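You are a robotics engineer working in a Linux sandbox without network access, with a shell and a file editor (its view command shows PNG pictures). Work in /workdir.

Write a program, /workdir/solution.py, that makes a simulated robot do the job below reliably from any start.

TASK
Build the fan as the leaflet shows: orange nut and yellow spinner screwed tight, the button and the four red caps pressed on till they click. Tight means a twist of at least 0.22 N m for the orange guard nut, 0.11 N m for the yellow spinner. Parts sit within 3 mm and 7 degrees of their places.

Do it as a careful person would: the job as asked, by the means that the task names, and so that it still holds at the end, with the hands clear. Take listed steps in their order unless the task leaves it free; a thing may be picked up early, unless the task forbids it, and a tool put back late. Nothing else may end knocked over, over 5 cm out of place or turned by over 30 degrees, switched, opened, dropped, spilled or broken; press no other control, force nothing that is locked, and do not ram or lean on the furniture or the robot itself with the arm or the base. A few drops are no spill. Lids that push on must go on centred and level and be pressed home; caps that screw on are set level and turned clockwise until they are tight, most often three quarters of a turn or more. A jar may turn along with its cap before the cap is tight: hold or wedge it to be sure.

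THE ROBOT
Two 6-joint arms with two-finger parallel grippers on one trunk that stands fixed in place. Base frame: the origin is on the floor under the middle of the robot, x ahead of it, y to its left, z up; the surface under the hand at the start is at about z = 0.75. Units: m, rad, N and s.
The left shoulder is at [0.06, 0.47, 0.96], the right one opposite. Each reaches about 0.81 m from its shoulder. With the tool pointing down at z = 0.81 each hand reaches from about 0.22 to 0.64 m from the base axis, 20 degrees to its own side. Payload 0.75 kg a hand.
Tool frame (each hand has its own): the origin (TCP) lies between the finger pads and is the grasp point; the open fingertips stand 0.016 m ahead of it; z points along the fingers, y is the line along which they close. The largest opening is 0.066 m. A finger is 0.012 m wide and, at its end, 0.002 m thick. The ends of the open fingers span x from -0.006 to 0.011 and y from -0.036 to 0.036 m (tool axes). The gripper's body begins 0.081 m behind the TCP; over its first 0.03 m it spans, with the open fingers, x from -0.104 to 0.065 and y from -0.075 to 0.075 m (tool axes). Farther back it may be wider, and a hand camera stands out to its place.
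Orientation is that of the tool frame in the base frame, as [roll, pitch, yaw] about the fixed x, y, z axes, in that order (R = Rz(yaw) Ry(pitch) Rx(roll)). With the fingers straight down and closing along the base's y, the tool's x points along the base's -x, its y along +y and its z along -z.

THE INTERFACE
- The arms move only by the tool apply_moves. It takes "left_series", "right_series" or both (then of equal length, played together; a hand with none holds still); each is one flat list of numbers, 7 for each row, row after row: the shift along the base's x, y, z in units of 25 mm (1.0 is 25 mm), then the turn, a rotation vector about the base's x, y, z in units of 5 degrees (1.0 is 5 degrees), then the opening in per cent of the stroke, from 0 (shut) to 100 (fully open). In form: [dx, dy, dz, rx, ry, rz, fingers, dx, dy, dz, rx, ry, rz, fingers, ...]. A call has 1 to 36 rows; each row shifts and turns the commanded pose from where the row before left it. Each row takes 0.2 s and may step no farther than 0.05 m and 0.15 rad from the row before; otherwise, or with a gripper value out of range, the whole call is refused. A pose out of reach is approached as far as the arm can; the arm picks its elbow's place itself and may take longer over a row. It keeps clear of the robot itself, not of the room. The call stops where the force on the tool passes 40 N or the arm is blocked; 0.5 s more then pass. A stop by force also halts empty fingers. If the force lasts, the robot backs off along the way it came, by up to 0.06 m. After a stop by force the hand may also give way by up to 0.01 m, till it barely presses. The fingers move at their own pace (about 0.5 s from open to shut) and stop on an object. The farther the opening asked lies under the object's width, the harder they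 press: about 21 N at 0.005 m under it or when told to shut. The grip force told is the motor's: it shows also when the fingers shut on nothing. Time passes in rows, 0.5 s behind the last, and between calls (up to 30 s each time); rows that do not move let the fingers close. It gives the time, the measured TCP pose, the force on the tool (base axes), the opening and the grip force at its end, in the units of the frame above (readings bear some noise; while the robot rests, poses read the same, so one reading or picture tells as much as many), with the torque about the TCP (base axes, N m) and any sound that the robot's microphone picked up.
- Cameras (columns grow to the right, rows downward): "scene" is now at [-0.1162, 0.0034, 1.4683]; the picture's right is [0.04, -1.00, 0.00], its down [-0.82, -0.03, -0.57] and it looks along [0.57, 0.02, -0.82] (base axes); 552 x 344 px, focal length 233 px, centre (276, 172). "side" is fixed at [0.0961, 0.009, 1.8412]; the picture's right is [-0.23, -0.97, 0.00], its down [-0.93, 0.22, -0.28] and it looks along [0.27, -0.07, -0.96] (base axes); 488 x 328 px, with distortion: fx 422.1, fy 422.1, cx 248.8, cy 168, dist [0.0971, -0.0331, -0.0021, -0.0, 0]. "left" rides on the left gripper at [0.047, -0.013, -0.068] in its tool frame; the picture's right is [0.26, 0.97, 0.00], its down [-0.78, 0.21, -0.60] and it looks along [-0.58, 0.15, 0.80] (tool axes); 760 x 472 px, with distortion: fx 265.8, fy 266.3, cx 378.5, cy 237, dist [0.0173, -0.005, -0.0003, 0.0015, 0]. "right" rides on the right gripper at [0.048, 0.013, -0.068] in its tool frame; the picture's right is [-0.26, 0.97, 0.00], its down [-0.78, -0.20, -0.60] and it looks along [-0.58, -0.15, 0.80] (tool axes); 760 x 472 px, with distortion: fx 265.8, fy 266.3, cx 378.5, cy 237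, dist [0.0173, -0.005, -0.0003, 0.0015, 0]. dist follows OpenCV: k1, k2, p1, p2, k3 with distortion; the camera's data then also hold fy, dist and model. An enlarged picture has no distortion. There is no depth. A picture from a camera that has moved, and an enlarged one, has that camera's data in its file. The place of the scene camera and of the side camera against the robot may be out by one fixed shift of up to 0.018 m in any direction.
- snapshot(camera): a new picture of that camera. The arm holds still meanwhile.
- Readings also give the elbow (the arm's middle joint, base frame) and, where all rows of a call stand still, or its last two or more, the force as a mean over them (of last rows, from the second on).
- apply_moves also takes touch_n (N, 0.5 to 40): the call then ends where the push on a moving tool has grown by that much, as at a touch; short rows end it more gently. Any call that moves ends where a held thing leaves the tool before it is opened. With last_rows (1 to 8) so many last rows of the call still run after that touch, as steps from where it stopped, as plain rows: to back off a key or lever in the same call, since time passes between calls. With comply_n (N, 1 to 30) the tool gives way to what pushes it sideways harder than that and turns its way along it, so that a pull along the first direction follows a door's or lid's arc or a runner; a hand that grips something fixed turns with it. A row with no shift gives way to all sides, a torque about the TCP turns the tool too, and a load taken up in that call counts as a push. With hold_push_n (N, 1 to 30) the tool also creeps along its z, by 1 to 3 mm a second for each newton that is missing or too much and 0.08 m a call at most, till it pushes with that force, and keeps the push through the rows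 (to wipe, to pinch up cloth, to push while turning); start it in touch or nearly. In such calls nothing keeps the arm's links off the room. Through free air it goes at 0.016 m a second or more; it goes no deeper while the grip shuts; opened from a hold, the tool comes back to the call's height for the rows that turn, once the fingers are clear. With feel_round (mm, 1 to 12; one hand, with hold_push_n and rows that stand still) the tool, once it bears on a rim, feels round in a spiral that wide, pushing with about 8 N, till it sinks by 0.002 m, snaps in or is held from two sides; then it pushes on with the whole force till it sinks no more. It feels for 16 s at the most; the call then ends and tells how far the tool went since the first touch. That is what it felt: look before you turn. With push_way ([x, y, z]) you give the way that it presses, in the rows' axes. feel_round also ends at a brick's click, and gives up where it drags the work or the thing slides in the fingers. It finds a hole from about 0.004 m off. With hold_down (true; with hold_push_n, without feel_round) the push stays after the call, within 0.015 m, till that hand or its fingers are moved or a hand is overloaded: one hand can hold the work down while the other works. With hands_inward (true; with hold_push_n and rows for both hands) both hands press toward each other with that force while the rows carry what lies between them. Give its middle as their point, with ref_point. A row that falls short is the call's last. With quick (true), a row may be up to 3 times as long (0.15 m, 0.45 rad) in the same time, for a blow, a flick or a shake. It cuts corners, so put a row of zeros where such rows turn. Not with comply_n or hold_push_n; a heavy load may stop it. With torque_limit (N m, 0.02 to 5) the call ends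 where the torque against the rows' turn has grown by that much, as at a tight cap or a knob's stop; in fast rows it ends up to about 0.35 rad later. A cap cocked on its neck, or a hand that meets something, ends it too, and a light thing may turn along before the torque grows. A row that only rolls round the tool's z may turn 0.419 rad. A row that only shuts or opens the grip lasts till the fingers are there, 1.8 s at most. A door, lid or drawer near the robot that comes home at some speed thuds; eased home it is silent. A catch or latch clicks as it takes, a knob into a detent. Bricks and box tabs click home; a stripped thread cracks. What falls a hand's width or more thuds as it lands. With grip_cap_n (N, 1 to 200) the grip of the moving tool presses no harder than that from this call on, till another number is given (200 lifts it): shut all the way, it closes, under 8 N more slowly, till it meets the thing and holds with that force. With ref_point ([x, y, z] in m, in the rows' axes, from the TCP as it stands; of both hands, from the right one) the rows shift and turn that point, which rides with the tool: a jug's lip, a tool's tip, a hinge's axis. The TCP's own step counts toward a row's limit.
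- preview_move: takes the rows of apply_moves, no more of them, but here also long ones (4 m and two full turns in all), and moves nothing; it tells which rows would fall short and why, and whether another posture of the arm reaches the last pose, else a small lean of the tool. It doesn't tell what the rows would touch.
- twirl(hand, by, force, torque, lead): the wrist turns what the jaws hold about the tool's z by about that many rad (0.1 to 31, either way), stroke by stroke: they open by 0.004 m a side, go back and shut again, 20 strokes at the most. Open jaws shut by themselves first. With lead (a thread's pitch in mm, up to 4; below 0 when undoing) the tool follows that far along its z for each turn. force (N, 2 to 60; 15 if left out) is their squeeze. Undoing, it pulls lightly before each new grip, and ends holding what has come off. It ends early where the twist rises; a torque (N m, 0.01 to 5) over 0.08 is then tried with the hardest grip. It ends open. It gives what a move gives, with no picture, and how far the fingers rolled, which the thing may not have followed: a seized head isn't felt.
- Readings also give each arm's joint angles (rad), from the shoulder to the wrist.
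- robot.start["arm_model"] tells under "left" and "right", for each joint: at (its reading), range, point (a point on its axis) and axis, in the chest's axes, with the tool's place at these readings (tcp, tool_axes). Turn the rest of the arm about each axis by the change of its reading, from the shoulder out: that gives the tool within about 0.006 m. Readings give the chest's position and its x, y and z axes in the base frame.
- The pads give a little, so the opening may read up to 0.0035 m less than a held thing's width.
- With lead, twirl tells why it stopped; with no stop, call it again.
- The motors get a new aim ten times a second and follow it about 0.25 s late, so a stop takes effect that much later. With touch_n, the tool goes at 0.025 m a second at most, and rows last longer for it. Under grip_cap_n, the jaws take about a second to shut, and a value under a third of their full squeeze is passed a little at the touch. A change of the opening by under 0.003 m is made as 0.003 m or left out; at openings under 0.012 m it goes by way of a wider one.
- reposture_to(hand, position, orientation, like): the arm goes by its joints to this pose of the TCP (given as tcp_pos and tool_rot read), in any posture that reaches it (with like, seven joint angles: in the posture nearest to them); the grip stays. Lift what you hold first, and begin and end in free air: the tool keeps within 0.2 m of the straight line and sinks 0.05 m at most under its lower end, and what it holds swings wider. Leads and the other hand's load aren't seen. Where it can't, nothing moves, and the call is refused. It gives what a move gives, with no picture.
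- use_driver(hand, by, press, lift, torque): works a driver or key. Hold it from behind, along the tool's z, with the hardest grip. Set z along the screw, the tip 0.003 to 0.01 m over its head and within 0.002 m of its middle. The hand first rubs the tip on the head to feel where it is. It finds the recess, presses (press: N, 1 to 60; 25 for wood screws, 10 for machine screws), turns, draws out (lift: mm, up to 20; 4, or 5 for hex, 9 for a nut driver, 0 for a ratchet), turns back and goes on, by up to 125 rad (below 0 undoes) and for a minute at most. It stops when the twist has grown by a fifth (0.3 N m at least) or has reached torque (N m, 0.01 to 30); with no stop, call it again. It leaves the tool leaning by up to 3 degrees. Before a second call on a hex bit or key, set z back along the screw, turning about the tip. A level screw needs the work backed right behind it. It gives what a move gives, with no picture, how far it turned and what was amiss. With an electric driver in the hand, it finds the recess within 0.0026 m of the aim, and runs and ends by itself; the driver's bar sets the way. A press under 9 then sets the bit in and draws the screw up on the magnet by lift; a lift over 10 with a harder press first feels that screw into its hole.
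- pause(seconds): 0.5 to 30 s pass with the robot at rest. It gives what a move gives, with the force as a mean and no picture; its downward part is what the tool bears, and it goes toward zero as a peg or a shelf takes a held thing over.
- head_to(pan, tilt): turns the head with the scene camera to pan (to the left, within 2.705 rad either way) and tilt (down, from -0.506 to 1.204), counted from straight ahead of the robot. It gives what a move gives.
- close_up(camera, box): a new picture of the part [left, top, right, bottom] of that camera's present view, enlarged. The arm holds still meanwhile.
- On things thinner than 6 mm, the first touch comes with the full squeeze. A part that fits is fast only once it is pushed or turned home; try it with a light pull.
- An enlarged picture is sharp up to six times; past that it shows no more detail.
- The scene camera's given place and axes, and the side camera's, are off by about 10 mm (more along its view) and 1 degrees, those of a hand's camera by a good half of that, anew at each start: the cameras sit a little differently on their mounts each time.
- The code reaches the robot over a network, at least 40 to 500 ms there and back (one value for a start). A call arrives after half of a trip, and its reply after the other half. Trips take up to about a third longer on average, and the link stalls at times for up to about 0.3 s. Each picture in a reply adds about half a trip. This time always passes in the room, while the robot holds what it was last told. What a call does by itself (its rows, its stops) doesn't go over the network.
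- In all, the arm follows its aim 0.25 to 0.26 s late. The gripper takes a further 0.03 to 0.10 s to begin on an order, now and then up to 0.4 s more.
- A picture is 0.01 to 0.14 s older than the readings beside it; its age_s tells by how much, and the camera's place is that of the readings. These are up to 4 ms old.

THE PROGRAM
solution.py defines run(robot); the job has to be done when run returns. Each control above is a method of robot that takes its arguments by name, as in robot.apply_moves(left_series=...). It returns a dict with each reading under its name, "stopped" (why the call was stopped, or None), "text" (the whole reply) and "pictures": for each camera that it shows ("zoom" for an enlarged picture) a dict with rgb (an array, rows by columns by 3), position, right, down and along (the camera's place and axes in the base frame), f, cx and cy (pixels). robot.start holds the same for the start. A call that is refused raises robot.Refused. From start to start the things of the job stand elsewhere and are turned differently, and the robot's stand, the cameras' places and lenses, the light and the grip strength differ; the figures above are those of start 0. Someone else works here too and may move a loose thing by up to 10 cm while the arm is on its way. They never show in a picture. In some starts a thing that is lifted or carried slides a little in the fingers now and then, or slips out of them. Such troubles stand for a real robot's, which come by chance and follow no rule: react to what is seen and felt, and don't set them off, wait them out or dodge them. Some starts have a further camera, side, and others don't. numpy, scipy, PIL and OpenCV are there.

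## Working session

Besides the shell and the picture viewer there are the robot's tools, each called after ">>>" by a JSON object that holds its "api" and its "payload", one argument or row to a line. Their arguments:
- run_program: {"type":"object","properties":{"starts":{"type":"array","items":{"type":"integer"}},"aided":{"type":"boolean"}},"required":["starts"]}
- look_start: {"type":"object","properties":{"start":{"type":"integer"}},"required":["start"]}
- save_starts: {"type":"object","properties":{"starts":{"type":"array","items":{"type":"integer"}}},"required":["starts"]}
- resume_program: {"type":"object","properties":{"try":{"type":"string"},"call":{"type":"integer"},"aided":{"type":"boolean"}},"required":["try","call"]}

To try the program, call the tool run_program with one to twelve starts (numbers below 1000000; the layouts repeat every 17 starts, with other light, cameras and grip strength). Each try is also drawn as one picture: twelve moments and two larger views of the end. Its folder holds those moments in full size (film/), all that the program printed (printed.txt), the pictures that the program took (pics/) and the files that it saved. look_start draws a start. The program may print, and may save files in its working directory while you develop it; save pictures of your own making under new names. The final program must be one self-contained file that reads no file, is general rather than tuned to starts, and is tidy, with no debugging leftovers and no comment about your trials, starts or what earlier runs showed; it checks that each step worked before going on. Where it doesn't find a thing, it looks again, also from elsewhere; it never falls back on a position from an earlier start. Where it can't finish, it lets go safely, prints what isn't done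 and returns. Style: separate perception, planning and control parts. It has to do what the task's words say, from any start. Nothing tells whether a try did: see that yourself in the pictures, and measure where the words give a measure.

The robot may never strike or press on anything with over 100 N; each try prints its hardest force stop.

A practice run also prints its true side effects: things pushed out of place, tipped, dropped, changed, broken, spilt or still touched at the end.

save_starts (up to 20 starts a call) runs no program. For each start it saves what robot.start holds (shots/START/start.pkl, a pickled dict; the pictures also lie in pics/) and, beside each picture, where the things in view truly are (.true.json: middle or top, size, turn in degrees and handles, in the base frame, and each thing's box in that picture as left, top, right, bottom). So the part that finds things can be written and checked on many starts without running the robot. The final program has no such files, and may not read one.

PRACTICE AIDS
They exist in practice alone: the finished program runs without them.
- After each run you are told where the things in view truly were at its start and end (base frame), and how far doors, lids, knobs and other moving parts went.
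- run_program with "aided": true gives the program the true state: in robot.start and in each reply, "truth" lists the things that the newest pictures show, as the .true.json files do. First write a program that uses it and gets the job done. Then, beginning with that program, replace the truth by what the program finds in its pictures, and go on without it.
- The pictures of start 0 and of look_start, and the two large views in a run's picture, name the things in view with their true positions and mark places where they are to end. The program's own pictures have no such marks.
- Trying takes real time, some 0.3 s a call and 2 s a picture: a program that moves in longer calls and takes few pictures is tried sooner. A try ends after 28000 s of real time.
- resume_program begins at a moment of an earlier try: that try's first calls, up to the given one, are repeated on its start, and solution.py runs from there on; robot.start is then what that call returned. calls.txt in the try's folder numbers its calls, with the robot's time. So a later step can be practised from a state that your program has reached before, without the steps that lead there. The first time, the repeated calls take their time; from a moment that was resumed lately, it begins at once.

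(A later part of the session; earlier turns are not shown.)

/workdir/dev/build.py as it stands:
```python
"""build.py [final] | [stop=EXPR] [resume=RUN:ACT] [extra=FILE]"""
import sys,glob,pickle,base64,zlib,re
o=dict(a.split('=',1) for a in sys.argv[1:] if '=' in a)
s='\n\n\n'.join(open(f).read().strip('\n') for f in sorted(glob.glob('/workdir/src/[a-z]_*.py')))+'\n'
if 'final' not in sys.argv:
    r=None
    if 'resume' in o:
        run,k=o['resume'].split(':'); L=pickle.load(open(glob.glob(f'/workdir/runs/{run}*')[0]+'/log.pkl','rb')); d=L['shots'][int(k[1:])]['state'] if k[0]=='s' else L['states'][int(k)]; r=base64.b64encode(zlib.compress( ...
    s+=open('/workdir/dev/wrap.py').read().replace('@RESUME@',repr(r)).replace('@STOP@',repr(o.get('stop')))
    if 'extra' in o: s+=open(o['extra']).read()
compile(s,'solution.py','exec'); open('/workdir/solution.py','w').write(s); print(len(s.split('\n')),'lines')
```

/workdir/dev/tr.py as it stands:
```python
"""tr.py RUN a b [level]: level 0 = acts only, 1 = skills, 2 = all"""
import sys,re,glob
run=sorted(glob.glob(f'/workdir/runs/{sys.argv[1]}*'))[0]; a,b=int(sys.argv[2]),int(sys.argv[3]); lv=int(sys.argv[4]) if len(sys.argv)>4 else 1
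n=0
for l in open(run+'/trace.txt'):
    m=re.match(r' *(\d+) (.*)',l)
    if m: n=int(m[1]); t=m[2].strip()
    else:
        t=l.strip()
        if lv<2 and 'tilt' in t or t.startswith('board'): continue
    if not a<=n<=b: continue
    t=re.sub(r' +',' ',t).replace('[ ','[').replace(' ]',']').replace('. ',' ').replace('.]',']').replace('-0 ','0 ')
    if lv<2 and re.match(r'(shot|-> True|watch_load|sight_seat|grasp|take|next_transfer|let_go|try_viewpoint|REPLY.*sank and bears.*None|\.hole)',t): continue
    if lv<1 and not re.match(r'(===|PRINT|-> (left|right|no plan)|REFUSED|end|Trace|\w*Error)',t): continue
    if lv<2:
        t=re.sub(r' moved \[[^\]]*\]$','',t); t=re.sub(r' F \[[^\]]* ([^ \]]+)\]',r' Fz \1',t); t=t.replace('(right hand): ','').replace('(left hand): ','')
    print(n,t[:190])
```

```bash
cd /workdir; python dev/tr.py 080_start83 112 230 1 | grep -v "cap \[\|guard \[\|propeller \[\|nut \[\|spinner \[" | cut -c1-180 | head -80
```

```text
112 === act 0 cpu 0 wall 22
112 survey
117  0.42/8 button [394.5 68.8 770.5] tilt 9.0 yaw -174.9 err [4.4 -0.3 -13.1] tilt 35
117  0.87/305 foot [490.2 63.4 756.2] tilt 0.3 yaw 180.0 err [5.2 1.1 -0.7] tilt 0
117 .s 0.21/13 button [462.4 331.4 768] tilt 89.5 yaw 61.1 err [71.5 269.9 -23.9] tilt 35
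119 .s 0.24/11 button [332.3 155.6 768.2] tilt 89.8 yaw -176.7 err [-67.1 84.7 -23.8] tilt 35
121 .s 0.23/9 button [323 160.2 768.1] tilt 89.8 yaw 4.8 err [-59.9 92.8 -23.9] tilt 35
124 .s 0.48/11 button [390.1 105.2 768.3] tilt 90.5 yaw -171.0 err [7.4 36.9 -23.8] tilt 35
126 .s 0.41/10 button [462.2 127.5 768.3] tilt 90.2 yaw -155.0 err [79.7 58.7 -23.7] tilt 35
126 .s 0.38/13 button [411.7 119.1 768.4] tilt 90.3 yaw -149.3 err [29.1 50.3 -23.7] tilt 35
129 .s 0.43/9 button [343.8 161.2 768.3] tilt 89.9 yaw -89.8 err [-47.7 82.7 -23.6] tilt 35
129 .s 0.58/5 button [590 -115 768.6] tilt 89.7 yaw -40.7 err [204.7 -191.3 -23.4] tilt 35
131 .s 0.69/8 button [566.4 -105.5 768] tilt 89.9 yaw 9.9 err [179 -167.8 -24] tilt 35
131  1.00/13 button [594.2 -112.7 772.7] tilt 82.8 yaw -42.2 err [209.4 -188.4 -18.2] tilt 35
131 ->
134 .s 0.01/2 button [596.2 -122.2 757] tilt 0.0 yaw 0.0 err [205.2 -192.2 -26.5] tilt 35
134  0.00/1 button [592.6 -113 770.6] tilt 89.1 yaw -45.3 err [207.4 -189.2 -21.3] tilt 35
134 PRINT Setback: the button is not where it was.
134 recover
134 === act 1 cpu 5 wall 48
134 survey
139  0.86/303 foot [490.3 63.4 756.3] tilt 0.3 yaw 180.0 err [5.2 1.1 -0.7] tilt 0
139 .s 0.34/17 button [472.9 339 768.2] tilt 90.0 yaw 44.9 err [74.3 272.6 -23.8] tilt 35
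139 .s 0.31/14 button [426.4 438.3 768.2] tilt 90.5 yaw 12.5 err [26.9 368.5 -23.9] tilt 35
141 .s 0.24/11 button [328.6 153.3 768.3] tilt 90.7 yaw 6.2 err [-70.8 84.3 -23.8] tilt 35
143 .s 0.30/11 button [322.1 160.5 768] tilt 90.4 yaw 176.5 err [-60.8 92.8 -24.1] tilt 35
148 .s 0.35/7 button [462.5 126.4 768.1] tilt 89.6 yaw 9.8 err [79.6 58.9 -23.9] tilt 35
148 .s 0.27/11 button [384.6 114.3 768.4] tilt 90.6 yaw -166.3 err [2 45.8 -23.7] tilt 35
151 .s 0.31/7 button [327.4 149.6 768.3] tilt 89.7 yaw 29.5 err [-56 83.3 -23.7] tilt 35
151 .s 0.52/9 button [360.5 174.3 768.6] tilt 89.5 yaw -137.0 err [-37.5 99.4 -23.4] tilt 35
153 .s 0.48/46 button [353.6 179.4 757.2] tilt 0.2 yaw 0.0 err [-37.4 109.4 -26.3] tilt 35
153  0.37/46 button [360.2 173.4 771.9] tilt 92.7 yaw 8.9 err [-36.9 97.6 -20.5] tilt 35
155 .s 0.39/9 button [347.7 172.5 768.3] tilt 90.2 yaw 55.7 err [-49.5 96.8 -23.8] tilt 35
158 .s 0.03/1 button [373.1 395.9 767.9] tilt 90.1 yaw -120.6 err [-12.9 332.7 -24.1] tilt 35
158 .s 0.03/1 button [380.1 358.6 767.9] tilt 90.0 yaw -121.9 err [-6 295.6 -24.1] tilt 35
158 .s 0.03/1 button [388.4 320.7 767.9] tilt 90.0 yaw -126.0 err [2.6 257.5 -24.1] tilt 35
168 .s 0.43/8 button [537 119.9 768.1] tilt 89.8 yaw 177.6 err [137.8 52 -23.9] tilt 35
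170 .s 0.34/11 button [419.7 272.2 767.8] tilt 89.6 yaw -16.8 err [37.1 201.1 -24.1] tilt 35
170 .s 0.38/10 button [391.1 112.6 768.2] tilt 89.9 yaw 11.9 err [2.2 50.8 -23.8] tilt 35
170 .s 0.63/12 button [519.3 133 768.1] tilt 89.8 yaw -38.5 err [136.5 60.7 -23.8] tilt 35
172 .s 0.29/22 button [532.1 119 757.7] tilt 0.0 yaw -0.0 err [141.1 49 -25.8] tilt 35
172  0.28/35 button [519.1 130.7 772.1] tilt 88.2 yaw -10.1 err [136.3 58.2 -19.6] tilt 35
172 ->
185  0.95/42 button [397.5 69.5 779] tilt 21.8 yaw 8.8 err [6.7 2.7 -5.1] tilt 35
185  0.74/23 button [397.3 69.4 776.6] tilt 16.1 yaw 16.9 err [5.6 1.7 -7.2] tilt 35
185  1.00/14 button [396.7 70.4 776.4] tilt 17.0 yaw 16.1 err [4.9 2.8 -7.5] tilt 35
185  0.69/11 button [398 68 778.4] tilt 17.4 yaw 17.0 err [6.7 0.5 -5.5] tilt 35
185  0.76/28 button [398.1 67.1 779.7] tilt 16.6 yaw 18.0 err [6.8 -0.5 -4.2] tilt 35
185  0.76/16 button [396.5 65.9 778.2] tilt 15.6 yaw 17.3 err [4.9 -1.9 -5.6] tilt 35
185  0.79/22 button [397.2 67.2 780] tilt 15.7 yaw 18.7 err [5.7 -0.6 -3.8] tilt 35
185  0.98/44 button [396.3 69.9 780] tilt 17.3 yaw 21.7 err [5.7 2.4 -3.9] tilt 35
185  0.00/0 button [396.3 69.9 780] tilt 17.3 yaw 21.7 err [5.7 2.4 -3.9] tilt 35
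185  0.00/0 button [396.3 69.9 780] tilt 17.3 yaw 21.7 err [5.7 2.4 -3.9] tilt 35
185  0.98/47 button [395.7 70.2 779.9] tilt 18.7 yaw 20.0 err [5.6 2.8 -4] tilt 35
185  0.93/26 button [394.6 68.5 782.4] tilt 22.0 yaw 18.3 err [5 1.4 -1.7] tilt 35
185  1.00/20 button [393.8 68.3 782.4] tilt 25.4 yaw 16.6 err [4.7 1.4 -2] tilt 35
185  1.00/48 button [393.3 69.2 783.2] tilt 32.0 yaw 15.5 err [4.6 3 -1.6] tilt 35
185  1.00/51 button [392.8 69.2 784] tilt 32.7 yaw 15.9 err [4.3 3.1 -0.8] tilt 35
185  1.00/33 button [393.4 68.6 784.1] tilt 33.4 yaw 15.5 err [4.9 2.5 -0.8] tilt 35
185  0.91/30 button [393.1 68.9 783.8] tilt 32.8 yaw 15.8 err [4.6 2.8 -1] tilt 35
185  0.90/26 button [392.6 67.6 783.1] tilt 30.8 yaw 16.5 err [4.1 1.1 -1.6] tilt 35
185  0.93/27 button [392.9 68.6 783.4] tilt 31.6 yaw 16.8 err [4.4 2.2 -1.3] tilt 35
185  0.93/42 button [392.9 68.6 783.9] tilt 33.7 yaw 17.4 err [4.4 2.6 -1] tilt 35
185  0.77/20 button [393.4 68.5 782.7] tilt 35.4 yaw 15.1 err [5.2 2.6 -2.4] tilt 35
185  0.70/7 button [393.9 68.8 784] tilt 33.6 yaw 17.3 err [5.4 2.8 -0.9] tilt 35
185  1.00/27 button [393.6 68.4 784.4] tilt 32.8 yaw 18.6 err [5 2.3 -0.4] tilt 35
185  0.93/41 button [393.1 68.2 784.3] tilt 33.8 yaw 20.0 err [4.6 2.3 -0.6] tilt 35
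185  0.53/10 button [393.2 67.8 783.8] tilt 32.7 yaw 20.9 err [4.4 1.8 -1] tilt 35
185  0.85/22 button [393 66.9 783.3] tilt 32.4 yaw 20.8 err [4.5 0.7 -1.6] tilt 35
185  0.96/46 button [393.8 68.7 783.4] tilt 32.8 yaw 20.0 err [5.1 2.7 -1.5] tilt 35
185  0.00/0 button [393.8 68.7 783.4] tilt 32.8 yaw 20.0 err [5.1 2.7 -1.5] tilt 35
185  0.00/0 button [393.8 68.7 783.4] tilt 32.8 yaw 20.0 err [5.1 2.7 -1.5] tilt 35
185  0.98/48 button [393.8 68.7 783] tilt 31.1 yaw 21.5 err [4.9 2.5 -1.7] tilt 35
185  1.00/27 button [393.5 68 783.9] tilt 33.8 yaw 20.6 err [4.9 2 -1] tilt 35
185  1.00/20 button [393.2 67.9 783.6] tilt 34.7 yaw 20.4 err [4.6 2.1 -1.5] tilt 35
185  1.00/49 button [393 69 784] tilt 35.4 yaw 20.3 err [4.6 3.2 -1] tilt 35
185  1.00/51 button [392.7 69 784.6] tilt 34.6 yaw 20.0 err [4.3 3.1 -0.4] tilt 35
185  1.00/33 button [393.4 68.6 784.4] tilt 33.8 yaw 19.6 err [5 2.6 -0.6] tilt 35
185  0.91/30 button [393.1 68.8 784] tilt 33.0 yaw 19.4 err [4.6 2.7 -0.9] tilt 35
185  0.93/27 button [392.6 67.5 783.2] tilt 31.7 yaw 18.2 err [4.1 1.2 -1.6] tilt 35Traceback (most recent call last):
  File "/workdir/dev/tr.py", line 17, in <module>
    print(n,t[:190])
    ~~~~~^^^^^^^^^^^
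BrokenPipeError: [Errno 32] Broken pipe
```

```bash
cd /workdir; python dev/build.py 'stop=D.setbacks>=8 or len(D.states)>60'
```

```text
3181 lines
```

>>> {"api": "run_program", "payload": {
  "starts": [95,96,97,98,99,100,101,102,103,104,105,106],
  "aided": true
}}

```text
start 95: the program ran to its end; ended at 1275 s after 866 calls; force stops 0; side effects: none; picture: runs/081_start95/film.png
truly, at the start (base frame, m): fan foot with motor middle [0.506, 0.111, 0.835], turned -90.0 degrees; rear guard middle [0.55, 0.41, 0.785], turned -90.0 degrees; blue propeller middle [0.373, 0.34, 0.771], turned 178.0 degrees; front guard middle [0.609, -0.223, 0.785], turned -73.0 degrees; black push button middle [0.343, 0.067, 0.766], turned -127.0 degrees; orange guard nut middle [0.595, -0.046, 0.764], turned -45.0 degrees; yellow spinner middle [0.342, -0.088, 0.768], turned -134.0 degrees; red guard cap middle [0.443, -0.089, 0.766], turned -66.0 degrees; red guard cap middle [0.366, -0.184, 0.766], turned 38.0 degrees; red guard cap middle [0.418, -0.182, 0.766], turned -7.0 degrees; red guard cap middle [0.41, -0.282, 0.766], turned 75.0 degrees; fan parts board middle [0.495, 0.11, 0.754], turned -90.0 degrees
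truly, at the end (base frame, m): fan foot with motor middle [0.383, -0.033, 0.834], turned -99.0 degrees; rear guard middle [0.412, -0.038, 0.879], turned -99.0 degrees; blue propeller middle [0.412, -0.038, 0.888], turned -123.0 degrees; front guard middle [0.412, -0.039, 0.922], turned -9.0 degrees; black push button middle [0.314, -0.023, 0.786], turned 162.0 degrees; orange guard nut middle [0.412, -0.039, 0.862], turned -35.0 degrees; yellow spinner middle [0.411, -0.039, 0.913], turned -166.0 degrees; red guard cap middle [0.491, 0.02, 0.909], turned 133.0 degrees; red guard cap middle [0.331, -0.096, 0.906], turned 46.0 degrees; red guard cap middle [0.353, 0.042, 0.906], turned -111.0 degrees; red guard cap middle [0.469, -0.118, 0.908], turned 171.0 degrees; clothes peg jaw middle [0.55, -0.579, 0.86], turned to -0.0 degrees (shut 0.0, open 18.0); clothes peg middle [0.561, -0.579, 0.86], turned -89.0 degrees; clothes peg middle [0.549, -0.668, 0.86], turned -85.0 degrees; clothes peg jaw middle [0.588, -0.579, 0.86], turned to -0.0 degrees (shut 0.0, open 18.0); clothes peg middle [0.599, -0.579, 0.86], turned -92.0 degrees
truly, parts that move: clothes peg jaw turns from 0 (shut) to 18 (open) degrees: -0 at the start, -0 to -0 on the way, -0 at the end; clothes peg jaw turns from 0 (shut) to 18 (open) degrees: -0 at the start, -0 to -0 on the way, -0 at the end; clothes peg jaw turns from 0 (shut) to 18 (open) degrees: -0 at the start, -0 to -0 on the way, -0 at the end; clothes peg jaw turns from 0 (shut) to 18 (open) degrees: -0 at the start, -0 to -0 on the way, -0 at the end; clothes peg jaw turns from 0 (shut) to 18 (open) degrees: -0 at the start, -0 to -0 on the way, -0 at the end; clothes peg jaw turns from 0 (shut) to 18 (open) degrees: -0 at the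 start, -0 to -0 on the way, -0 at the end; clothes peg jaw turns from 0 (shut) to 18 (open) degrees: -0 at the start, -0 to -0 on the way, -0 at the end; tumble dryer water tank slides from 0 (shut) to 200 (open) mm: 0 at the start, 0 to 0 on the way, 0 at the end
331 Setback: the rear guard is not on its seat.
866 The fan is built.
calls 866 cpu 343 wall 2036

start 96: the program ran to its end; ended at 1018 s after 723 calls; force stops 0; side effects: none; picture: runs/081_start96/film.png
truly, at the start (base frame, m): fan foot with motor middle [0.527, 0.018, 0.835], turned 179.0 degrees; rear guard middle [0.5, 0.31, 0.785], turned -90.0 degrees; blue propeller middle [0.37, 0.165, 0.771], turned -90.0 degrees; front guard middle [0.554, -0.361, 0.784], turned 114.0 degrees; black push button middle [0.281, -0.171, 0.763], turned 16.0 degrees; orange guard nut middle [0.517, -0.181, 0.764], turned -88.0 degrees; yellow spinner middle [0.292, -0.013, 0.768], turned -148.0 degrees; red guard cap middle [0.377, -0.054, 0.766], turned 64.0 degrees; red guard cap middle [0.305, -0.223, 0.766], turned -11.0 degrees; red guard cap middle [0.395, -0.236, 0.766], turned -117.0 degrees; red guard cap middle [0.301, -0.316, 0.766], turned -54.0 degrees; fan parts board middle [0.445, 0.01, 0.754], turned -90.0 degrees; clothes peg jaw middle [0.5, -0.679, 0.86], turned to -0.0 degrees (shut 0.0, open 18.0); clothes peg middle [0.511, -0.679, 0.86], turned -89.0 degrees; clothes peg jaw middle [0.538, -0.679, 0.86], turned to -0.0 degrees (shut 0.0, open 18.0); clothes peg middle [0.549, -0.679, 0.86], turned -92.0 degrees
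truly, at the end (base frame, m): fan foot with motor middle [0.367, -0.041, 0.835], turned -147.0 degrees; rear guard middle [0.382, -0.066, 0.88], turned -57.0 degrees; blue propeller middle [0.381, -0.066, 0.888], turned -25.0 degrees; front guard middle [0.382, -0.066, 0.922], turned -147.0 degrees; black push button middle [0.328, 0.018, 0.788], turned 130.0 degrees; orange guard nut middle [0.382, -0.066, 0.862], turned -7.0 degrees; yellow spinner middle [0.382, -0.066, 0.913], turned 148.0 degrees; red guard cap middle [0.285, -0.045, 0.908], turned 4.0 degrees; red guard cap middle [0.403, 0.03, 0.908], turned -32.0 degrees; red guard cap middle [0.479, -0.088, 0.908], turned 109.0 degrees; red guard cap middle [0.361, -0.163, 0.908], turned -2.0 degrees; clothes peg jaw middle [0.5, -0.679, 0.86], turned to -0.0 degrees (shut 0.0, open 18.0); clothes peg middle [0.511, -0.679, 0.86], turned -89.0 degrees; clothes peg jaw middle [0.538, -0.679, 0.86], turned to -0.0 degrees (shut 0.0, open 18.0); clothes peg middle [0.549, -0.679, 0.86], turned -92.0 degrees; clothes peg middle [0.499, -0.768, 0.86], turned -85.0 degrees
truly, parts that move: clothes peg jaw turns from 0 (shut) to 18 (open) degrees: -0 at the start, -0 to -0 on the way, -0 at the end; clothes peg jaw turns from 0 (shut) to 18 (open) degrees: -0 at the start, -0 to -0 on the way, -0 at the end; clothes peg jaw turns from 0 (shut) to 18 (open) degrees: -0 at the start, -0 to -0 on the way, -0 at the end; clothes peg jaw turns from 0 (shut) to 18 (open) degrees: -0 at the start, -0 to -0 on the way, -0 at the end; tumble dryer water tank slides from 0 (shut) to 200 (open) mm: 0 at the start, 0 to 0 on the way, 0 at the end; clothes peg jaw turns from 0 (shut) to 18 (open) degrees: -0 at the start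, -0 to -0 on the way, -0 at the end; clothes peg jaw turns from 0 (shut) to 18 (open) degrees: -0 at the start, -0 to -0 on the way, -0 at the end
723 The fan is built.
calls 723 cpu 131 wall 1369

start 97: the program ran to its end; ended at 1194 s after 816 calls; force stops 0; side effects: none; picture: runs/081_start97/film.png
truly, at the start (base frame, m): fan foot with motor middle [0.537, 0.164, 0.835], turned -90.0 degrees; rear guard middle [0.5, 0.46, 0.785], turned -90.0 degrees; blue propeller middle [0.37, 0.315, 0.771], turned -90.0 degrees; front guard middle [0.548, -0.225, 0.784], turned 32.0 degrees; black push button middle [0.298, -0.019, 0.766], turned 140.0 degrees; orange guard nut middle [0.544, -0.009, 0.764], turned -71.0 degrees; yellow spinner middle [0.358, 0.002, 0.768], turned 33.0 degrees; red guard cap middle [0.34, 0.091, 0.766], turned -11.0 degrees; red guard cap middle [0.302, -0.165, 0.766], turned -111.0 degrees; red guard cap middle [0.322, -0.228, 0.766], turned 70.0 degrees; red guard cap middle [0.369, -0.103, 0.766], turned 162.0 degrees; fan parts board middle [0.445, 0.16, 0.754], turned -90.0 degrees
truly, at the end (base frame, m): fan foot with motor middle [0.363, 0.044, 0.835], turned -102.0 degrees; rear guard middle [0.392, 0.037, 0.88], turned 168.0 degrees; blue propeller middle [0.392, 0.036, 0.888], turned 98.0 degrees; front guard middle [0.392, 0.037, 0.922], turned 78.0 degrees; black push button middle [0.294, 0.057, 0.788], turned 130.0 degrees; orange guard nut middle [0.391, 0.036, 0.862], turned 76.0 degrees; yellow spinner middle [0.391, 0.036, 0.913], turned -22.0 degrees; red guard cap middle [0.475, 0.09, 0.908], turned -123.0 degrees; red guard cap middle [0.309, -0.017, 0.908], turned -147.0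 degrees; red guard cap middle [0.446, -0.046, 0.908], turned -20.0 degrees; red guard cap middle [0.338, 0.12, 0.908], turned -148.0 degrees; clothes peg jaw middle [0.5, -0.529, 0.86], turned to -0.0 degrees (shut 0.0, open 18.0); clothes peg middle [0.511, -0.529, 0.86], turned -89.0 degrees; clothes peg middle [0.499, -0.618, 0.86], turned -85.0 degrees; clothes peg jaw middle [0.538, -0.529, 0.86], turned to -0.0 degrees (shut 0.0, open 18.0); clothes peg middle [0.549, -0.529, 0.86], turned -92.0 degrees
truly, parts that move: clothes peg jaw turns from 0 (shut) to 18 (open) degrees: -0 at the start, -0 to -0 on the way, -0 at the end; clothes peg jaw turns from 0 (shut) to 18 (open) degrees: -0 at the start, -0 to -0 on the way, -0 at the end; clothes peg jaw turns from 0 (shut) to 18 (open) degrees: -0 at the start, -0 to -0 on the way, -0 at the end; clothes peg jaw turns from 0 (shut) to 18 (open) degrees: -0 at the start, -0 to -0 on the way, -0 at the end; tumble dryer water tank slides from 0 (shut) to 200 (open) mm: 0 at the start, 0 to 0 on the way, 0 at the end; clothes peg jaw turns from 0 (shut) to 18 (open) degrees: -0 at the start, -0 to -0 on the way, -0 at the end; clothes peg jaw turns from 0 (shut) to 18 (open) degrees: -0 at the start, -0 to -0 on the way, -0 at the end; clothes peg jaw turns from 0 (shut) to 18 (open) degrees: -0 at the start, -0 to -0 on the way, -0 at the end
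816 The fan is built.
calls 816 cpu 269 wall 1833

start 98: the program ran to its end; ended at 1217 s after 859 calls; force stops 0; side effects: none; picture: runs/081_start98/film.png
truly, at the start (base frame, m): fan foot with motor middle [0.455, 0.161, 0.835], turned -90.0 degrees; rear guard middle [0.5, 0.46, 0.785], turned -90.0 degrees; blue propeller middle [0.37, 0.315, 0.771], turned -90.0 degrees; front guard middle [0.52, -0.147, 0.785], turned 100.0 degrees; black push button middle [0.301, -0.046, 0.766], turned 148.0 degrees; orange guard nut middle [0.558, 0.009, 0.764], turned 4.0 degrees; yellow spinner middle [0.298, 0.194, 0.768], turned 65.0 degrees; red guard cap middle [0.431, -0.013, 0.766], turned 4.0 degrees; red guard cap middle [0.379, -0.075, 0.766], turned -42.0 degrees; red guard cap middle [0.365, -0.186, 0.766], turned -137.0 degrees; red guard cap middle [0.333, -0.271, 0.759], turned -74.0 degrees; fan parts board middle [0.445, 0.16, 0.754], turned -90.0 degrees
truly, at the end (base frame, m): fan foot with motor middle [0.343, -0.007, 0.835], turned -114.0 degrees; rear guard middle [0.37, -0.02, 0.88], turned 66.0 degrees; blue propeller middle [0.37, -0.02, 0.888], turned -40.0 degrees; front guard middle [0.37, -0.019, 0.922], turned 65.0 degrees; black push button middle [0.278, 0.02, 0.788], turned -20.0 degrees; orange guard nut middle [0.37, -0.02, 0.862], turned -127.0 degrees; yellow spinner middle [0.37, -0.02, 0.913], turned 156.0 degrees; red guard cap middle [0.335, 0.073, 0.908], turned 11.0 degrees; red guard cap middle [0.463, 0.015, 0.908], turned -56.0 degrees; red guard cap middle [0.277, -0.055, 0.908], turned 168.0 degrees; red guard cap middle [0.405, -0.112, 0.908], turned -8.0 degrees; clothes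 peg jaw middle [0.5, -0.529, 0.86], turned to -0.0 degrees (shut 0.0, open 18.0); clothes peg middle [0.511, -0.529, 0.86], turned -89.0 degrees; clothes peg middle [0.499, -0.618, 0.86], turned -85.0 degrees; clothes peg jaw middle [0.539, -0.529, 0.86], turned to -0.0 degrees (shut 0.0, open 18.0); clothes peg middle [0.549, -0.529, 0.86], turned -92.0 degrees
truly, parts that move: clothes peg jaw turns from 0 (shut) to 18 (open) degrees: -0 at the start, -0 to -0 on the way, -0 at the end; clothes peg jaw turns from 0 (shut) to 18 (open) degrees: -0 at the start, -0 to -0 on the way, -0 at the end; clothes peg jaw turns from 0 (shut) to 18 (open) degrees: -0 at the start, -0 to -0 on the way, -0 at the end; clothes peg jaw turns from 0 (shut) to 18 (open) degrees: -0 at the start, -0 to -0 on the way, -0 at the end; clothes peg jaw turns from 0 (shut) to 18 (open) degrees: -0 at the start, -0 to -0 on the way, -0 at the end; tumble dryer water tank slides from 0 (shut) to 200 (open) mm: 0 at the start, 0 to 0 on the way, 0 at the end
625 Setback: the front guard is not where it was.
644 Setback: the right hand finds no free way.
655 Setback: the front guard does not show in the hand.
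859 The fan is built.
calls 859 cpu 182 wall 1655

start 99: the program ran to its end; ended at 1178 s after 706 calls; force stops 0; side effects: none; picture: runs/081_start99/film.png
truly, at the start (base frame, m): fan foot with motor middle [0.456, 0.111, 0.835], turned -90.0 degrees; rear guard middle [0.498, 0.49, 0.785], turned -170.0 degrees; blue propeller middle [0.453, 0.288, 0.771], turned -164.0 degrees; front guard middle [0.534, -0.271, 0.784], turned -152.0 degrees; black push button middle [0.417, -0.074, 0.766], turned 16.0 degrees; orange guard nut middle [0.582, -0.105, 0.764], turned -153.0 degrees; yellow spinner middle [0.353, -0.067, 0.768], turned 25.0 degrees; red guard cap middle [0.299, -0.149, 0.766], turned 30.0 degrees; red guard cap middle [0.477, -0.12, 0.766], turned -101.0 degrees; red guard cap middle [0.512, -0.111, 0.766], turned 90.0 degrees; red guard cap middle [0.329, -0.263, 0.766], turned -45.0 degrees; fan parts board middle [0.445, 0.11, 0.754], turned -90.0 degrees
truly, at the end (base frame, m): fan foot with motor middle [0.322, 0.105, 0.834], turned -119.0 degrees; rear guard middle [0.347, 0.09, 0.879], turned 151.0 degrees; blue propeller middle [0.347, 0.09, 0.888], turned 162.0 degrees; front guard middle [0.348, 0.091, 0.922], turned -29.0 degrees; black push button middle [0.261, 0.138, 0.786], turned 51.0 degrees; orange guard nut middle [0.347, 0.09, 0.862], turned -174.0 degrees; yellow spinner middle [0.346, 0.09, 0.913], turned -21.0 degrees; red guard cap middle [0.442, 0.117, 0.908], turned -54.0 degrees; red guard cap middle [0.373, -0.005, 0.908], turned -23.0 degrees; red guard cap middle [0.252, 0.064, 0.906], turned 83.0 degrees; red guard cap middle [0.32, 0.186, 0.906], turned -138.0 degrees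; clothes peg jaw middle [0.5, -0.579, 0.86], turned to -0.0 degrees (shut 0.0, open 18.0); clothes peg middle [0.511, -0.579, 0.86], turned -89.0 degrees; clothes peg jaw middle [0.538, -0.579, 0.86], turned to -0.0 degrees (shut 0.0, open 18.0); clothes peg middle [0.499, -0.668, 0.86], turned -85.0 degrees; clothes peg middle [0.549, -0.579, 0.86], turned -92.0 degrees
truly, parts that move: clothes peg jaw turns from 0 (shut) to 18 (open) degrees: -0 at the start, -0 to -0 on the way, -0 at the end; clothes peg jaw turns from 0 (shut) to 18 (open) degrees: -0 at the start, -0 to -0 on the way, -0 at the end; clothes peg jaw turns from 0 (shut) to 18 (open) degrees: -0 at the start, -0 to -0 on the way, -0 at the end; clothes peg jaw turns from 0 (shut) to 18 (open) degrees: -0 at the start, -0 to -0 on the way, -0 at the end; clothes peg jaw turns from 0 (shut) to 18 (open) degrees: -0 at the start, -0 to -0 on the way, -0 at the end; tumble dryer water tank slides from 0 (shut) to 200 (open) mm: 0 at the start, 0 to 0 on the way, 0 at the end; clothes peg jaw turns from 0 (shut) to 18 (open) degrees: -0 at the start, -0 to -0 on the way, -0 at the end; clothes peg jaw turns from 0 (shut) to 18 (open) degrees: -0 at the start, -0 to -0 on the way, -0 at the end
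706 The fan is built.
calls 706 cpu 139 wall 1524

start 100: the program ran to its end; ended at 1136 s after 797 calls; force stops 0; side effects: none; picture: runs/081_start100/film.png
truly, at the start (base frame, m): fan foot with motor middle [0.455, 0.061, 0.835], turned -90.0 degrees; rear guard middle [0.5, 0.405, 0.785], turned 176.0 degrees; blue propeller middle [0.37, 0.215, 0.771], turned -90.0 degrees; front guard middle [0.53, -0.258, 0.785], turned 14.0 degrees; black push button middle [0.295, -0.254, 0.766], turned 145.0 degrees; orange guard nut middle [0.569, -0.093, 0.764], turned -20.0 degrees; yellow spinner middle [0.359, -0.057, 0.768], turned 53.0 degrees; red guard cap middle [0.292, 0.078, 0.766], turned 100.0 degrees; red guard cap middle [0.336, -0.349, 0.759], turned -91.0 degrees; red guard cap middle [0.377, -0.197, 0.766], turned 92.0 degrees; red guard cap middle [0.376, -0.281, 0.766], turned -18.0 degrees; fan parts board middle [0.445, 0.06, 0.754], turned -90.0 degrees
truly, at the end (base frame, m): fan foot with motor middle [0.363, -0.025, 0.835], turned -155.0 degrees; rear guard middle [0.373, -0.052, 0.88], turned 114.0 degrees; blue propeller middle [0.374, -0.052, 0.888], turned -148.0 degrees; front guard middle [0.374, -0.052, 0.922], turned -66.0 degrees; black push button middle [0.332, 0.039, 0.788], turned -11.0 degrees; orange guard nut middle [0.374, -0.052, 0.862], turned -52.0 degrees; yellow spinner middle [0.374, -0.052, 0.913], turned 40.0 degrees; red guard cap middle [0.408, 0.04, 0.908], turned 74.0 degrees; red guard cap middle [0.466, -0.087, 0.908], turned 54.0 degrees; red guard cap middle [0.281, -0.017, 0.908], turned -41.0 degrees; red guard cap middle [0.338, -0.145, 0.908], turned 21.0 degrees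; clothes peg jaw middle [0.5, -0.629, 0.86], turned to -0.0 degrees (shut 0.0, open 18.0); clothes peg middle [0.511, -0.629, 0.86], turned -89.0 degrees; clothes peg jaw middle [0.539, -0.629, 0.86], turned to -0.0 degrees (shut 0.0, open 18.0); clothes peg middle [0.549, -0.629, 0.86], turned -92.0 degrees; clothes peg middle [0.499, -0.718, 0.86], turned -85.0 degrees
truly, parts that move: clothes peg jaw turns from 0 (shut) to 18 (open) degrees: -0 at the start, -0 to -0 on the way, -0 at the end; clothes peg jaw turns from 0 (shut) to 18 (open) degrees: -0 at the start, -0 to -0 on the way, -0 at the end; clothes peg jaw turns from 0 (shut) to 18 (open) degrees: -0 at the start, -0 to -0 on the way, -0 at the end; clothes peg jaw turns from 0 (shut) to 18 (open) degrees: -0 at the start, -0 to -0 on the way, -0 at the end; clothes peg jaw turns from 0 (shut) to 18 (open) degrees: -0 at the start, -0 to -0 on the way, -0 at the end; tumble dryer water tank slides from 0 (shut) to 200 (open) mm: 0 at the start, 0 to 0 on the way, 0 at the end
797 The fan is built.
calls 797 cpu 158 wall 1612

start 101: the program ran to its end; ended at 3893 s after 2868 calls; force stops 0; side effects: none; picture: runs/081_start101/film.png
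truly, at the start (base frame, m): fan foot with motor middle [0.456, 0.011, 0.835], turned -90.0 degrees; rear guard middle [0.5, 0.31, 0.785], turned -90.0 degrees; blue propeller middle [0.37, 0.165, 0.771], turned -90.0 degrees; front guard middle [0.539, -0.327, 0.785], turned -7.0 degrees; black push button middle [0.328, -0.014, 0.766], turned 74.0 degrees; orange guard nut middle [0.607, -0.137, 0.763], turned 80.0 degrees; yellow spinner middle [0.35, -0.153, 0.768], turned 159.0 degrees; red guard cap middle [0.313, 0.028, 0.766], turned 91.0 degrees; red guard cap middle [0.387, -0.426, 0.759], turned 113.0 degrees; red guard cap middle [0.376, -0.272, 0.766], turned -94.0 degrees; red guard cap middle [0.306, -0.22, 0.766], turned -36.0 degrees; fan parts board middle [0.445, 0.01, 0.754], turned -90.0 degrees; desk fan leaflet middle [0.753, -0.025, 0.883], turned -90.0 degrees
truly, at the end (base frame, m): fan foot with motor middle [0.338, -0.04, 0.834], turned -75.0 degrees; rear guard middle [0.366, -0.034, 0.879], turned -77.0 degrees; blue propeller middle [0.37, 0.166, 0.771], turned -90.0 degrees; front guard middle [0.539, -0.326, 0.785], turned -7.0 degrees; black push button middle [0.271, -0.06, 0.786], turned 109.0 degrees; orange guard nut middle [0.366, -0.034, 0.862], turned 111.0 degrees; yellow spinner middle [0.41, -0.208, 0.768], turned 144.0 degrees; red guard cap middle [0.511, 0.151, 0.766], turned 120.0 degrees; red guard cap middle [0.387, -0.426, 0.759], turned 113.0 degrees; red guard cap middle [0.376, -0.271, 0.766], turned -94.0 degrees; red guard cap middle [0.306, -0.219, 0.766], turned -36.0 degrees; fan parts board middle [0.445, 0.011, 0.754], turned -90.0 degrees; desk fan leaflet middle [0.753, -0.025, 0.883], turned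 -90.0 degrees
truly, parts that move: clothes peg jaw turns from 0 (shut) to 18 (open) degrees: -0 at the start, -0 to -0 on the way, -0 at the end; clothes peg jaw turns from 0 (shut) to 18 (open) degrees: -0 at the start, -0 to -0 on the way, -0 at the end; clothes peg jaw turns from 0 (shut) to 18 (open) degrees: -0 at the start, -0 to -0 on the way, -0 at the end; clothes peg jaw turns from 0 (shut) to 18 (open) degrees: -0 at the start, -0 to -0 on the way, -0 at the end; clothes peg jaw turns from 0 (shut) to 18 (open) degrees: -0 at the start, -0 to -0 on the way, -0 at the end; tumble dryer water tank slides from 0 (shut) to 200 (open) mm: 0 at the start, 0 to 0 on the way, 0 at the end; clothes peg jaw turns from 0 (shut) to 18 (open) degrees: -0 at the start, -0 to -0 on the way, -0 at the end; clothes peg jaw turns from 0 (shut) to 18 (open) degrees: -0 at the start, -0 to -0 on the way, -0 at the end
66 Setback: the nut is not where it was.
74 Setback: the nut is not where it was.
329 Setback: the fingers did not get round the nut.
662 Setback: the nut does not come tight.
1193 Setback: the nut does not come tight.
1765 Setback: the nut does not come tight.
2307 Setback: the nut does not come tight.
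2864 Setback: the nut does not come tight.
halted
calls 2868 cpu 254 wall 3948

start 102: the program ran to its end; ended at 1274 s after 797 calls; force stops 0; side effects: none; picture: runs/081_start102/film.png
truly, at the start (base frame, m): fan foot with motor middle [0.523, -0.029, 0.835], turned -69.0 degrees; rear guard middle [0.5, 0.31, 0.785], turned -90.0 degrees; blue propeller middle [0.37, 0.165, 0.771], turned -90.0 degrees; front guard middle [0.471, -0.379, 0.785], turned -17.0 degrees; black push button middle [0.455, -0.199, 0.766], turned 150.0 degrees; orange guard nut middle [0.57, -0.19, 0.764], turned 85.0 degrees; yellow spinner middle [0.291, -0.167, 0.768], turned 87.0 degrees; red guard cap middle [0.275, -0.148, 0.758], turned 86.0 degrees; red guard cap middle [0.311, -0.371, 0.766], turned 111.0 degrees; red guard cap middle [0.39, -0.234, 0.766], turned 35.0 degrees; red guard cap middle [0.314, -0.29, 0.766], turned 68.0 degrees; fan parts board middle [0.445, 0.01, 0.754], turned -90.0 degrees; desk fan leaflet middle [0.766, 0.008, 0.883], turned -95.0 degrees
truly, at the end (base frame, m): fan foot with motor middle [0.346, -0.042, 0.835], turned -106.0 degrees; rear guard middle [0.373, -0.05, 0.879], turned -106.0 degrees; blue propeller middle [0.374, -0.051, 0.888], turned -38.0 degrees; front guard middle [0.373, -0.05, 0.922], turned -16.0 degrees; black push button middle [0.279, -0.024, 0.786], turned -109.0 degrees; orange guard nut middle [0.374, -0.051, 0.862], turned 82.0 degrees; yellow spinner middle [0.373, -0.051, 0.913], turned 37.0 degrees; red guard cap middle [0.421, -0.137, 0.908], turned 130.0 degrees; red guard cap middle [0.459, -0.002, 0.908], turned -51.0 degrees; red guard cap middle [0.325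, 0.036, 0.906], turned -8.0 degrees; red guard cap middle [0.286, -0.098, 0.906], turned 76.0 degrees; clothes peg jaw middle [0.5, -0.679, 0.86], turned to -0.0 degrees (shut 0.0, open 18.0); clothes peg middle [0.511, -0.679, 0.86], turned -89.0 degrees; clothes peg jaw middle [0.539, -0.679, 0.86], turned to -0.0 degrees (shut 0.0, open 18.0); clothes peg middle [0.549, -0.679, 0.86], turned -92.0 degrees; clothes peg middle [0.499, -0.768, 0.86], turned -85.0 degrees
truly, parts that move: clothes peg jaw turns from 0 (shut) to 18 (open) degrees: -0 at the start, -0 to -0 on the way, -0 at the end; clothes peg jaw turns from 0 (shut) to 18 (open) degrees: -0 at the start, -0 to -0 on the way, -0 at the end; clothes peg jaw turns from 0 (shut) to 18 (open) degrees: -0 at the start, -0 to -0 on the way, -0 at the end; clothes peg jaw turns from 0 (shut) to 18 (open) degrees: -0 at the start, -0 to -0 on the way, -0 at the end; shoe dryer button slides from 0 (shut) to 2 (open) mm: -0 at the start, -0 to -0 on the way, -0 at the end; clothes peg jaw turns from 0 (shut) to 18 (open) degrees: -0 at the start, -0 to -0 on the way, -0 at the end; tumble dryer water tank slides from 0 (shut) to 200 (open) mm: 0 at the start, 0 to 0 on the way, 0 at the end
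797 The fan is built.
calls 797 cpu 225 wall 1874

start 103: the program ran to its end; ended at 1285 s after 830 calls; force stops 0; side effects: none; picture: runs/081_start103/film.png
truly, at the start (base frame, m): fan foot with motor middle [0.571, 0.133, 0.835], turned 93.0 degrees; rear guard middle [0.55, 0.46, 0.785], turned -90.0 degrees; blue propeller middle [0.42, 0.315, 0.771], turned -90.0 degrees; front guard middle [0.55, -0.14, 0.785], turned -90.0 degrees; black push button middle [0.343, 0.2, 0.766], turned 128.0 degrees; orange guard nut middle [0.585, 0.018, 0.764], turned 38.0 degrees; yellow spinner middle [0.343, -0.16, 0.768], turned -38.0 degrees; red guard cap middle [0.319, -0.048, 0.758], turned 94.0 degrees; red guard cap middle [0.474, -0.284, 0.759], turned 68.0 degrees; red guard cap middle [0.378, -0.098, 0.766], turned -32.0 degrees; red guard cap middle [0.418, -0.171, 0.766], turned -108.0 degrees; fan parts board middle [0.495, 0.16, 0.754], turned -90.0 degrees
truly, at the end (base frame, m): fan foot with motor middle [0.437, 0.078, 0.835], turned 46.0 degrees; rear guard middle [0.418, 0.099, 0.88], turned -135.0 degrees; blue propeller middle [0.417, 0.099, 0.888], turned -129.0 degrees; front guard middle [0.417, 0.099, 0.922], turned -45.0 degrees; black push button middle [0.488, 0.029, 0.788], turned -7.0 degrees; orange guard nut middle [0.417, 0.099, 0.862], turned -87.0 degrees; yellow spinner middle [0.417, 0.099, 0.913], turned -36.0 degrees; red guard cap middle [0.517, 0.1, 0.908], turned -122.0 degrees; red guard cap middle [0.418, 0.0, 0.908], turned 44.0 degrees; red guard cap middle [0.417, 0.198, 0.908], turned -82.0 degrees; red guard cap middle [0.319, 0.099, 0.908], turned 121.0 degrees; clothes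 peg jaw middle [0.55, -0.529, 0.86], turned to -0.0 degrees (shut 0.0, open 18.0); clothes peg middle [0.561, -0.529, 0.86], turned -89.0 degrees; clothes peg middle [0.549, -0.618, 0.86], turned -85.0 degrees; clothes peg jaw middle [0.588, -0.529, 0.86], turned to -0.0 degrees (shut 0.0, open 18.0); clothes peg middle [0.599, -0.529, 0.86], turned -92.0 degrees
truly, parts that move: clothes peg jaw turns from 0 (shut) to 18 (open) degrees: -0 at the start, -0 to -0 on the way, -0 at the end; clothes peg jaw turns from 0 (shut) to 18 (open) degrees: -0 at the start, -0 to -0 on the way, -0 at the end; clothes peg jaw turns from 0 (shut) to 18 (open) degrees: -0 at the start, -0 to -0 on the way, -0 at the end; clothes peg jaw turns from 0 (shut) to 18 (open) degrees: -0 at the start, -0 to -0 on the way, -0 at the end; tumble dryer water tank slides from 0 (shut) to 200 (open) mm: 0 at the start, 0 to 0 on the way, 0 at the end; clothes peg jaw turns from 0 (shut) to 18 (open) degrees: -0 at the start, -0 to -0 on the way, -0 at the end; clothes peg jaw turns from 0 (shut) to 18 (open) degrees: -0 at the start, -0 to -0 on the way, -0 at the end; clothes peg jaw turns from 0 (shut) to 18 (open) degrees: -0 at the start, -0 to -0 on the way, -0 at the end
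830 The fan is built.
calls 830 cpu 213 wall 1825

start 104: the program ran to its end; ended at 1255 s after 836 calls; force stops 0; side effects: none; picture: runs/081_start104/film.png
truly, at the start (base frame, m): fan foot with motor middle [0.505, 0.162, 0.835], turned -90.0 degrees; rear guard middle [0.55, 0.46, 0.785], turned -90.0 degrees; blue propeller middle [0.42, 0.315, 0.771], turned -90.0 degrees; front guard middle [0.573, -0.183, 0.785], turned 72.0 degrees; black push button middle [0.328, -0.122, 0.762], turned -11.0 degrees; orange guard nut middle [0.554, -0.015, 0.764], turned 88.0 degrees; yellow spinner middle [0.451, -0.019, 0.768], turned 38.0 degrees; red guard cap middle [0.368, 0.051, 0.766], turned 97.0 degrees; red guard cap middle [0.354, -0.255, 0.759], turned -13.0 degrees; red guard cap middle [0.422, -0.144, 0.766], turned 178.0 degrees; red guard cap middle [0.428, -0.237, 0.766], turned -65.0 degrees; fan parts board middle [0.495, 0.16, 0.754], turned -90.0 degrees
truly, at the end (base frame, m): fan foot with motor middle [0.367, -0.027, 0.834], turned -118.0 degrees; rear guard middle [0.392, -0.041, 0.879], turned -119.0 degrees; blue propeller middle [0.393, -0.041, 0.888], turned 84.0 degrees; front guard middle [0.392, -0.04, 0.922], turned 61.0 degrees; black push button middle [0.305, 0.005, 0.786], turned 92.0 degrees; orange guard nut middle [0.392, -0.041, 0.862], turned 92.0 degrees; yellow spinner middle [0.392, -0.041, 0.913], turned -62.0 degrees; red guard cap middle [0.365, 0.055, 0.906], turned 84.0 degrees; red guard cap middle [0.296, -0.068, 0.906], turned 4.0 degrees; red guard cap middle [0.487, -0.014, 0.909], turned 94.0 degrees; red guard cap middle [0.419, -0.136, 0.908], turned 40.0 degrees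; clothes peg jaw middle [0.55, -0.529, 0.86], turned to -0.0 degrees (shut 0.0, open 18.0); clothes peg middle [0.561, -0.529, 0.86], turned -89.0 degrees; clothes peg middle [0.549, -0.618, 0.86], turned -85.0 degrees; clothes peg jaw middle [0.589, -0.529, 0.86], turned to -0.0 degrees (shut 0.0, open 18.0); clothes peg middle [0.599, -0.529, 0.86], turned -92.0 degrees
truly, parts that move: clothes peg jaw turns from 0 (shut) to 18 (open) degrees: -0 at the start, -0 to -0 on the way, -0 at the end; clothes peg jaw turns from 0 (shut) to 18 (open) degrees: -0 at the start, -0 to -0 on the way, -0 at the end; clothes peg jaw turns from 0 (shut) to 18 (open) degrees: -0 at the start, -0 to -0 on the way, -0 at the end; tumble dryer water tank slides from 0 (shut) to 200 (open) mm: 0 at the start, 0 to 0 on the way, 0 at the end; clothes peg jaw turns from 0 (shut) to 18 (open) degrees: -0 at the start, -0 to -0 on the way, -0 at the end; clothes peg jaw turns from 0 (shut) to 18 (open) degrees: -0 at the start, -0 to -0 on the way, -0 at the end; clothes peg jaw turns from 0 (shut) to 18 (open) degrees: -0 at the start, -0 to -0 on the way, -0 at the end
836 The fan is built.
calls 836 cpu 225 wall 1836

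start 105: the program ran to its end; ended at 1373 s after 774 calls; force stops 0; side effects: none; picture: runs/081_start105/film.png
truly, at the start (base frame, m): fan foot with motor middle [0.504, 0.065, 0.835], turned -90.0 degrees; rear guard middle [0.548, 0.363, 0.785], turned -90.0 degrees; blue propeller middle [0.418, 0.218, 0.771], turned -90.0 degrees; front guard middle [0.572, -0.278, 0.785], turned 94.0 degrees; black push button middle [0.355, 0.096, 0.766], turned -53.0 degrees; orange guard nut middle [0.626, -0.086, 0.764], turned -125.0 degrees; yellow spinner middle [0.375, -0.058, 0.768], turned -64.0 degrees; red guard cap middle [0.329, -0.35, 0.759], turned -158.0 degrees; red guard cap middle [0.355, -0.191, 0.766], turned -153.0 degrees; red guard cap middle [0.441, -0.319, 0.766], turned 178.0 degrees; red guard cap middle [0.398, -0.313, 0.766], turned 8.0 degrees; fan parts board middle [0.494, 0.063, 0.754], turned -90.0 degrees
truly, at the end (base frame, m): fan foot with motor middle [0.363, -0.016, 0.835], turned -137.0 degrees; rear guard middle [0.381, -0.039, 0.879], turned 133.0 degrees; blue propeller middle [0.382, -0.038, 0.888], turned -48.0 degrees; front guard middle [0.381, -0.038, 0.922], turned 42.0 degrees; black push button middle [0.314, 0.034, 0.786], turned -154.0 degrees; orange guard nut middle [0.381, -0.039, 0.862], turned 158.0 degrees; yellow spinner middle [0.381, -0.038, 0.913], turned 27.0 degrees; red guard cap middle [0.48, -0.042, 0.908], turned 7.0 degrees; red guard cap middle [0.385, 0.061, 0.906], turned -144.0 degrees; red guard cap middle [0.282, -0.034, 0.906], turned 159.0 degrees; red guard cap middle [0.377, -0.137, 0.908], turned 66.0 degrees; clothes peg jaw middle [0.55, -0.629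, 0.86], turned to -0.0 degrees (shut 0.0, open 18.0); clothes peg middle [0.561, -0.629, 0.86], turned -89.0 degrees; clothes peg jaw middle [0.588, -0.629, 0.86], turned to -0.0 degrees (shut 0.0, open 18.0); clothes peg middle [0.599, -0.629, 0.86], turned -92.0 degrees; clothes peg jaw middle [0.582, -0.715, 0.86], turned to -0.0 degrees (shut 0.0, open 18.0)
truly, parts that move: clothes peg jaw turns from 0 (shut) to 18 (open) degrees: -0 at the start, -0 to -0 on the way, -0 at the end; clothes peg jaw turns from 0 (shut) to 18 (open) degrees: -0 at the start, -0 to -0 on the way, -0 at the end; clothes peg jaw turns from 0 (shut) to 18 (open) degrees: -0 at the start, -0 to -0 on the way, -0 at the end; clothes peg jaw turns from 0 (shut) to 18 (open) degrees: -0 at the start, -0 to -0 on the way, -0 at the end; clothes peg jaw turns from 0 (shut) to 18 (open) degrees: -0 at the start, -0 to -0 on the way, -0 at the end; tumble dryer water tank slides from 0 (shut) to 200 (open) mm: 0 at the start, 0 to 0 on the way, 0 at the end
108 Setback: the spinner is not where it was.
774 The fan is built.
calls 774 cpu 291 wall 1938

start 106: the program ran to its end; ended at 1351 s after 938 calls; force stops 0; side effects: none; picture: runs/081_start106/film.png
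truly, at the start (base frame, m): fan foot with motor middle [0.537, 0.087, 0.835], turned 96.0 degrees; rear guard middle [0.496, 0.5, 0.785], turned -175.0 degrees; blue propeller middle [0.37, 0.265, 0.771], turned -90.0 degrees; front guard middle [0.51, -0.21, 0.785], turned 144.0 degrees; black push button middle [0.282, -0.081, 0.763], turned 0.0 degrees; orange guard nut middle [0.543, -0.03, 0.764], turned -18.0 degrees; yellow spinner middle [0.306, 0.034, 0.768], turned 176.0 degrees; red guard cap middle [0.359, 0.158, 0.766], turned -150.0 degrees; red guard cap middle [0.306, -0.304, 0.758], turned -12.0 degrees; red guard cap middle [0.324, -0.145, 0.766], turned -147.0 degrees; red guard cap middle [0.35, -0.323, 0.759], turned -161.0 degrees; fan parts board middle [0.445, 0.11, 0.754], turned -90.0 degrees
truly, at the end (base frame, m): fan foot with motor middle [0.366, 0.046, 0.835], turned 26.0 degrees; rear guard middle [0.355, 0.073, 0.88], turned 115.0 degrees; blue propeller middle [0.354, 0.073, 0.888], turned -114.0 degrees; front guard middle [0.355, 0.073, 0.922], turned -155.0 degrees; black push button middle [0.398, -0.017, 0.788], turned -109.0 degrees; orange guard nut middle [0.354, 0.073, 0.862], turned -57.0 degrees; yellow spinner middle [0.354, 0.073, 0.913], turned 177.0 degrees; red guard cap middle [0.448, 0.039, 0.908], turned -112.0 degrees; red guard cap middle [0.32, -0.02, 0.908], turned -27.0 degrees; red guard cap middle [0.389, 0.166, 0.908], turned 141.0 degrees; red guard cap middle [0.262, 0.107, 0.908], turned 20.0 degrees; clothes peg jaw middle [0.5, -0.579, 0.86], turned to -0.0 degrees (shut 0.0, open 18.0); clothes peg middle [0.511, -0.579, 0.86], turned -89.0 degrees; clothes peg jaw middle [0.539, -0.579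, 0.86], turned to -0.0 degrees (shut 0.0, open 18.0); clothes peg middle [0.499, -0.668, 0.86], turned -85.0 degrees; clothes peg middle [0.549, -0.579, 0.86], turned -92.0 degrees
truly, parts that move: clothes peg jaw turns from 0 (shut) to 18 (open) degrees: -0 at the start, -0 to -0 on the way, -0 at the end; clothes peg jaw turns from 0 (shut) to 18 (open) degrees: -0 at the start, -0 to -0 on the way, -0 at the end; clothes peg jaw turns from 0 (shut) to 18 (open) degrees: -0 at the start, -0 to -0 on the way, -0 at the end; clothes peg jaw turns from 0 (shut) to 18 (open) degrees: -0 at the start, -0 to -0 on the way, -0 at the end; tumble dryer water tank slides from 0 (shut) to 200 (open) mm: 0 at the start, 0 to 0 on the way, 0 at the end; clothes peg jaw turns from 0 (shut) to 18 (open) degrees: -0 at the start, -0 to -0 on the way, -0 at the end; clothes peg jaw turns from 0 (shut) to 18 (open) degrees: -0 at the start, -0 to -0 on the way, -0 at the end
736 Setback: the front guard does not show in the hand.
746 Setback: the front guard does not show in the hand.
938 The fan is built.
calls 938 cpu 237 wall 1953
```

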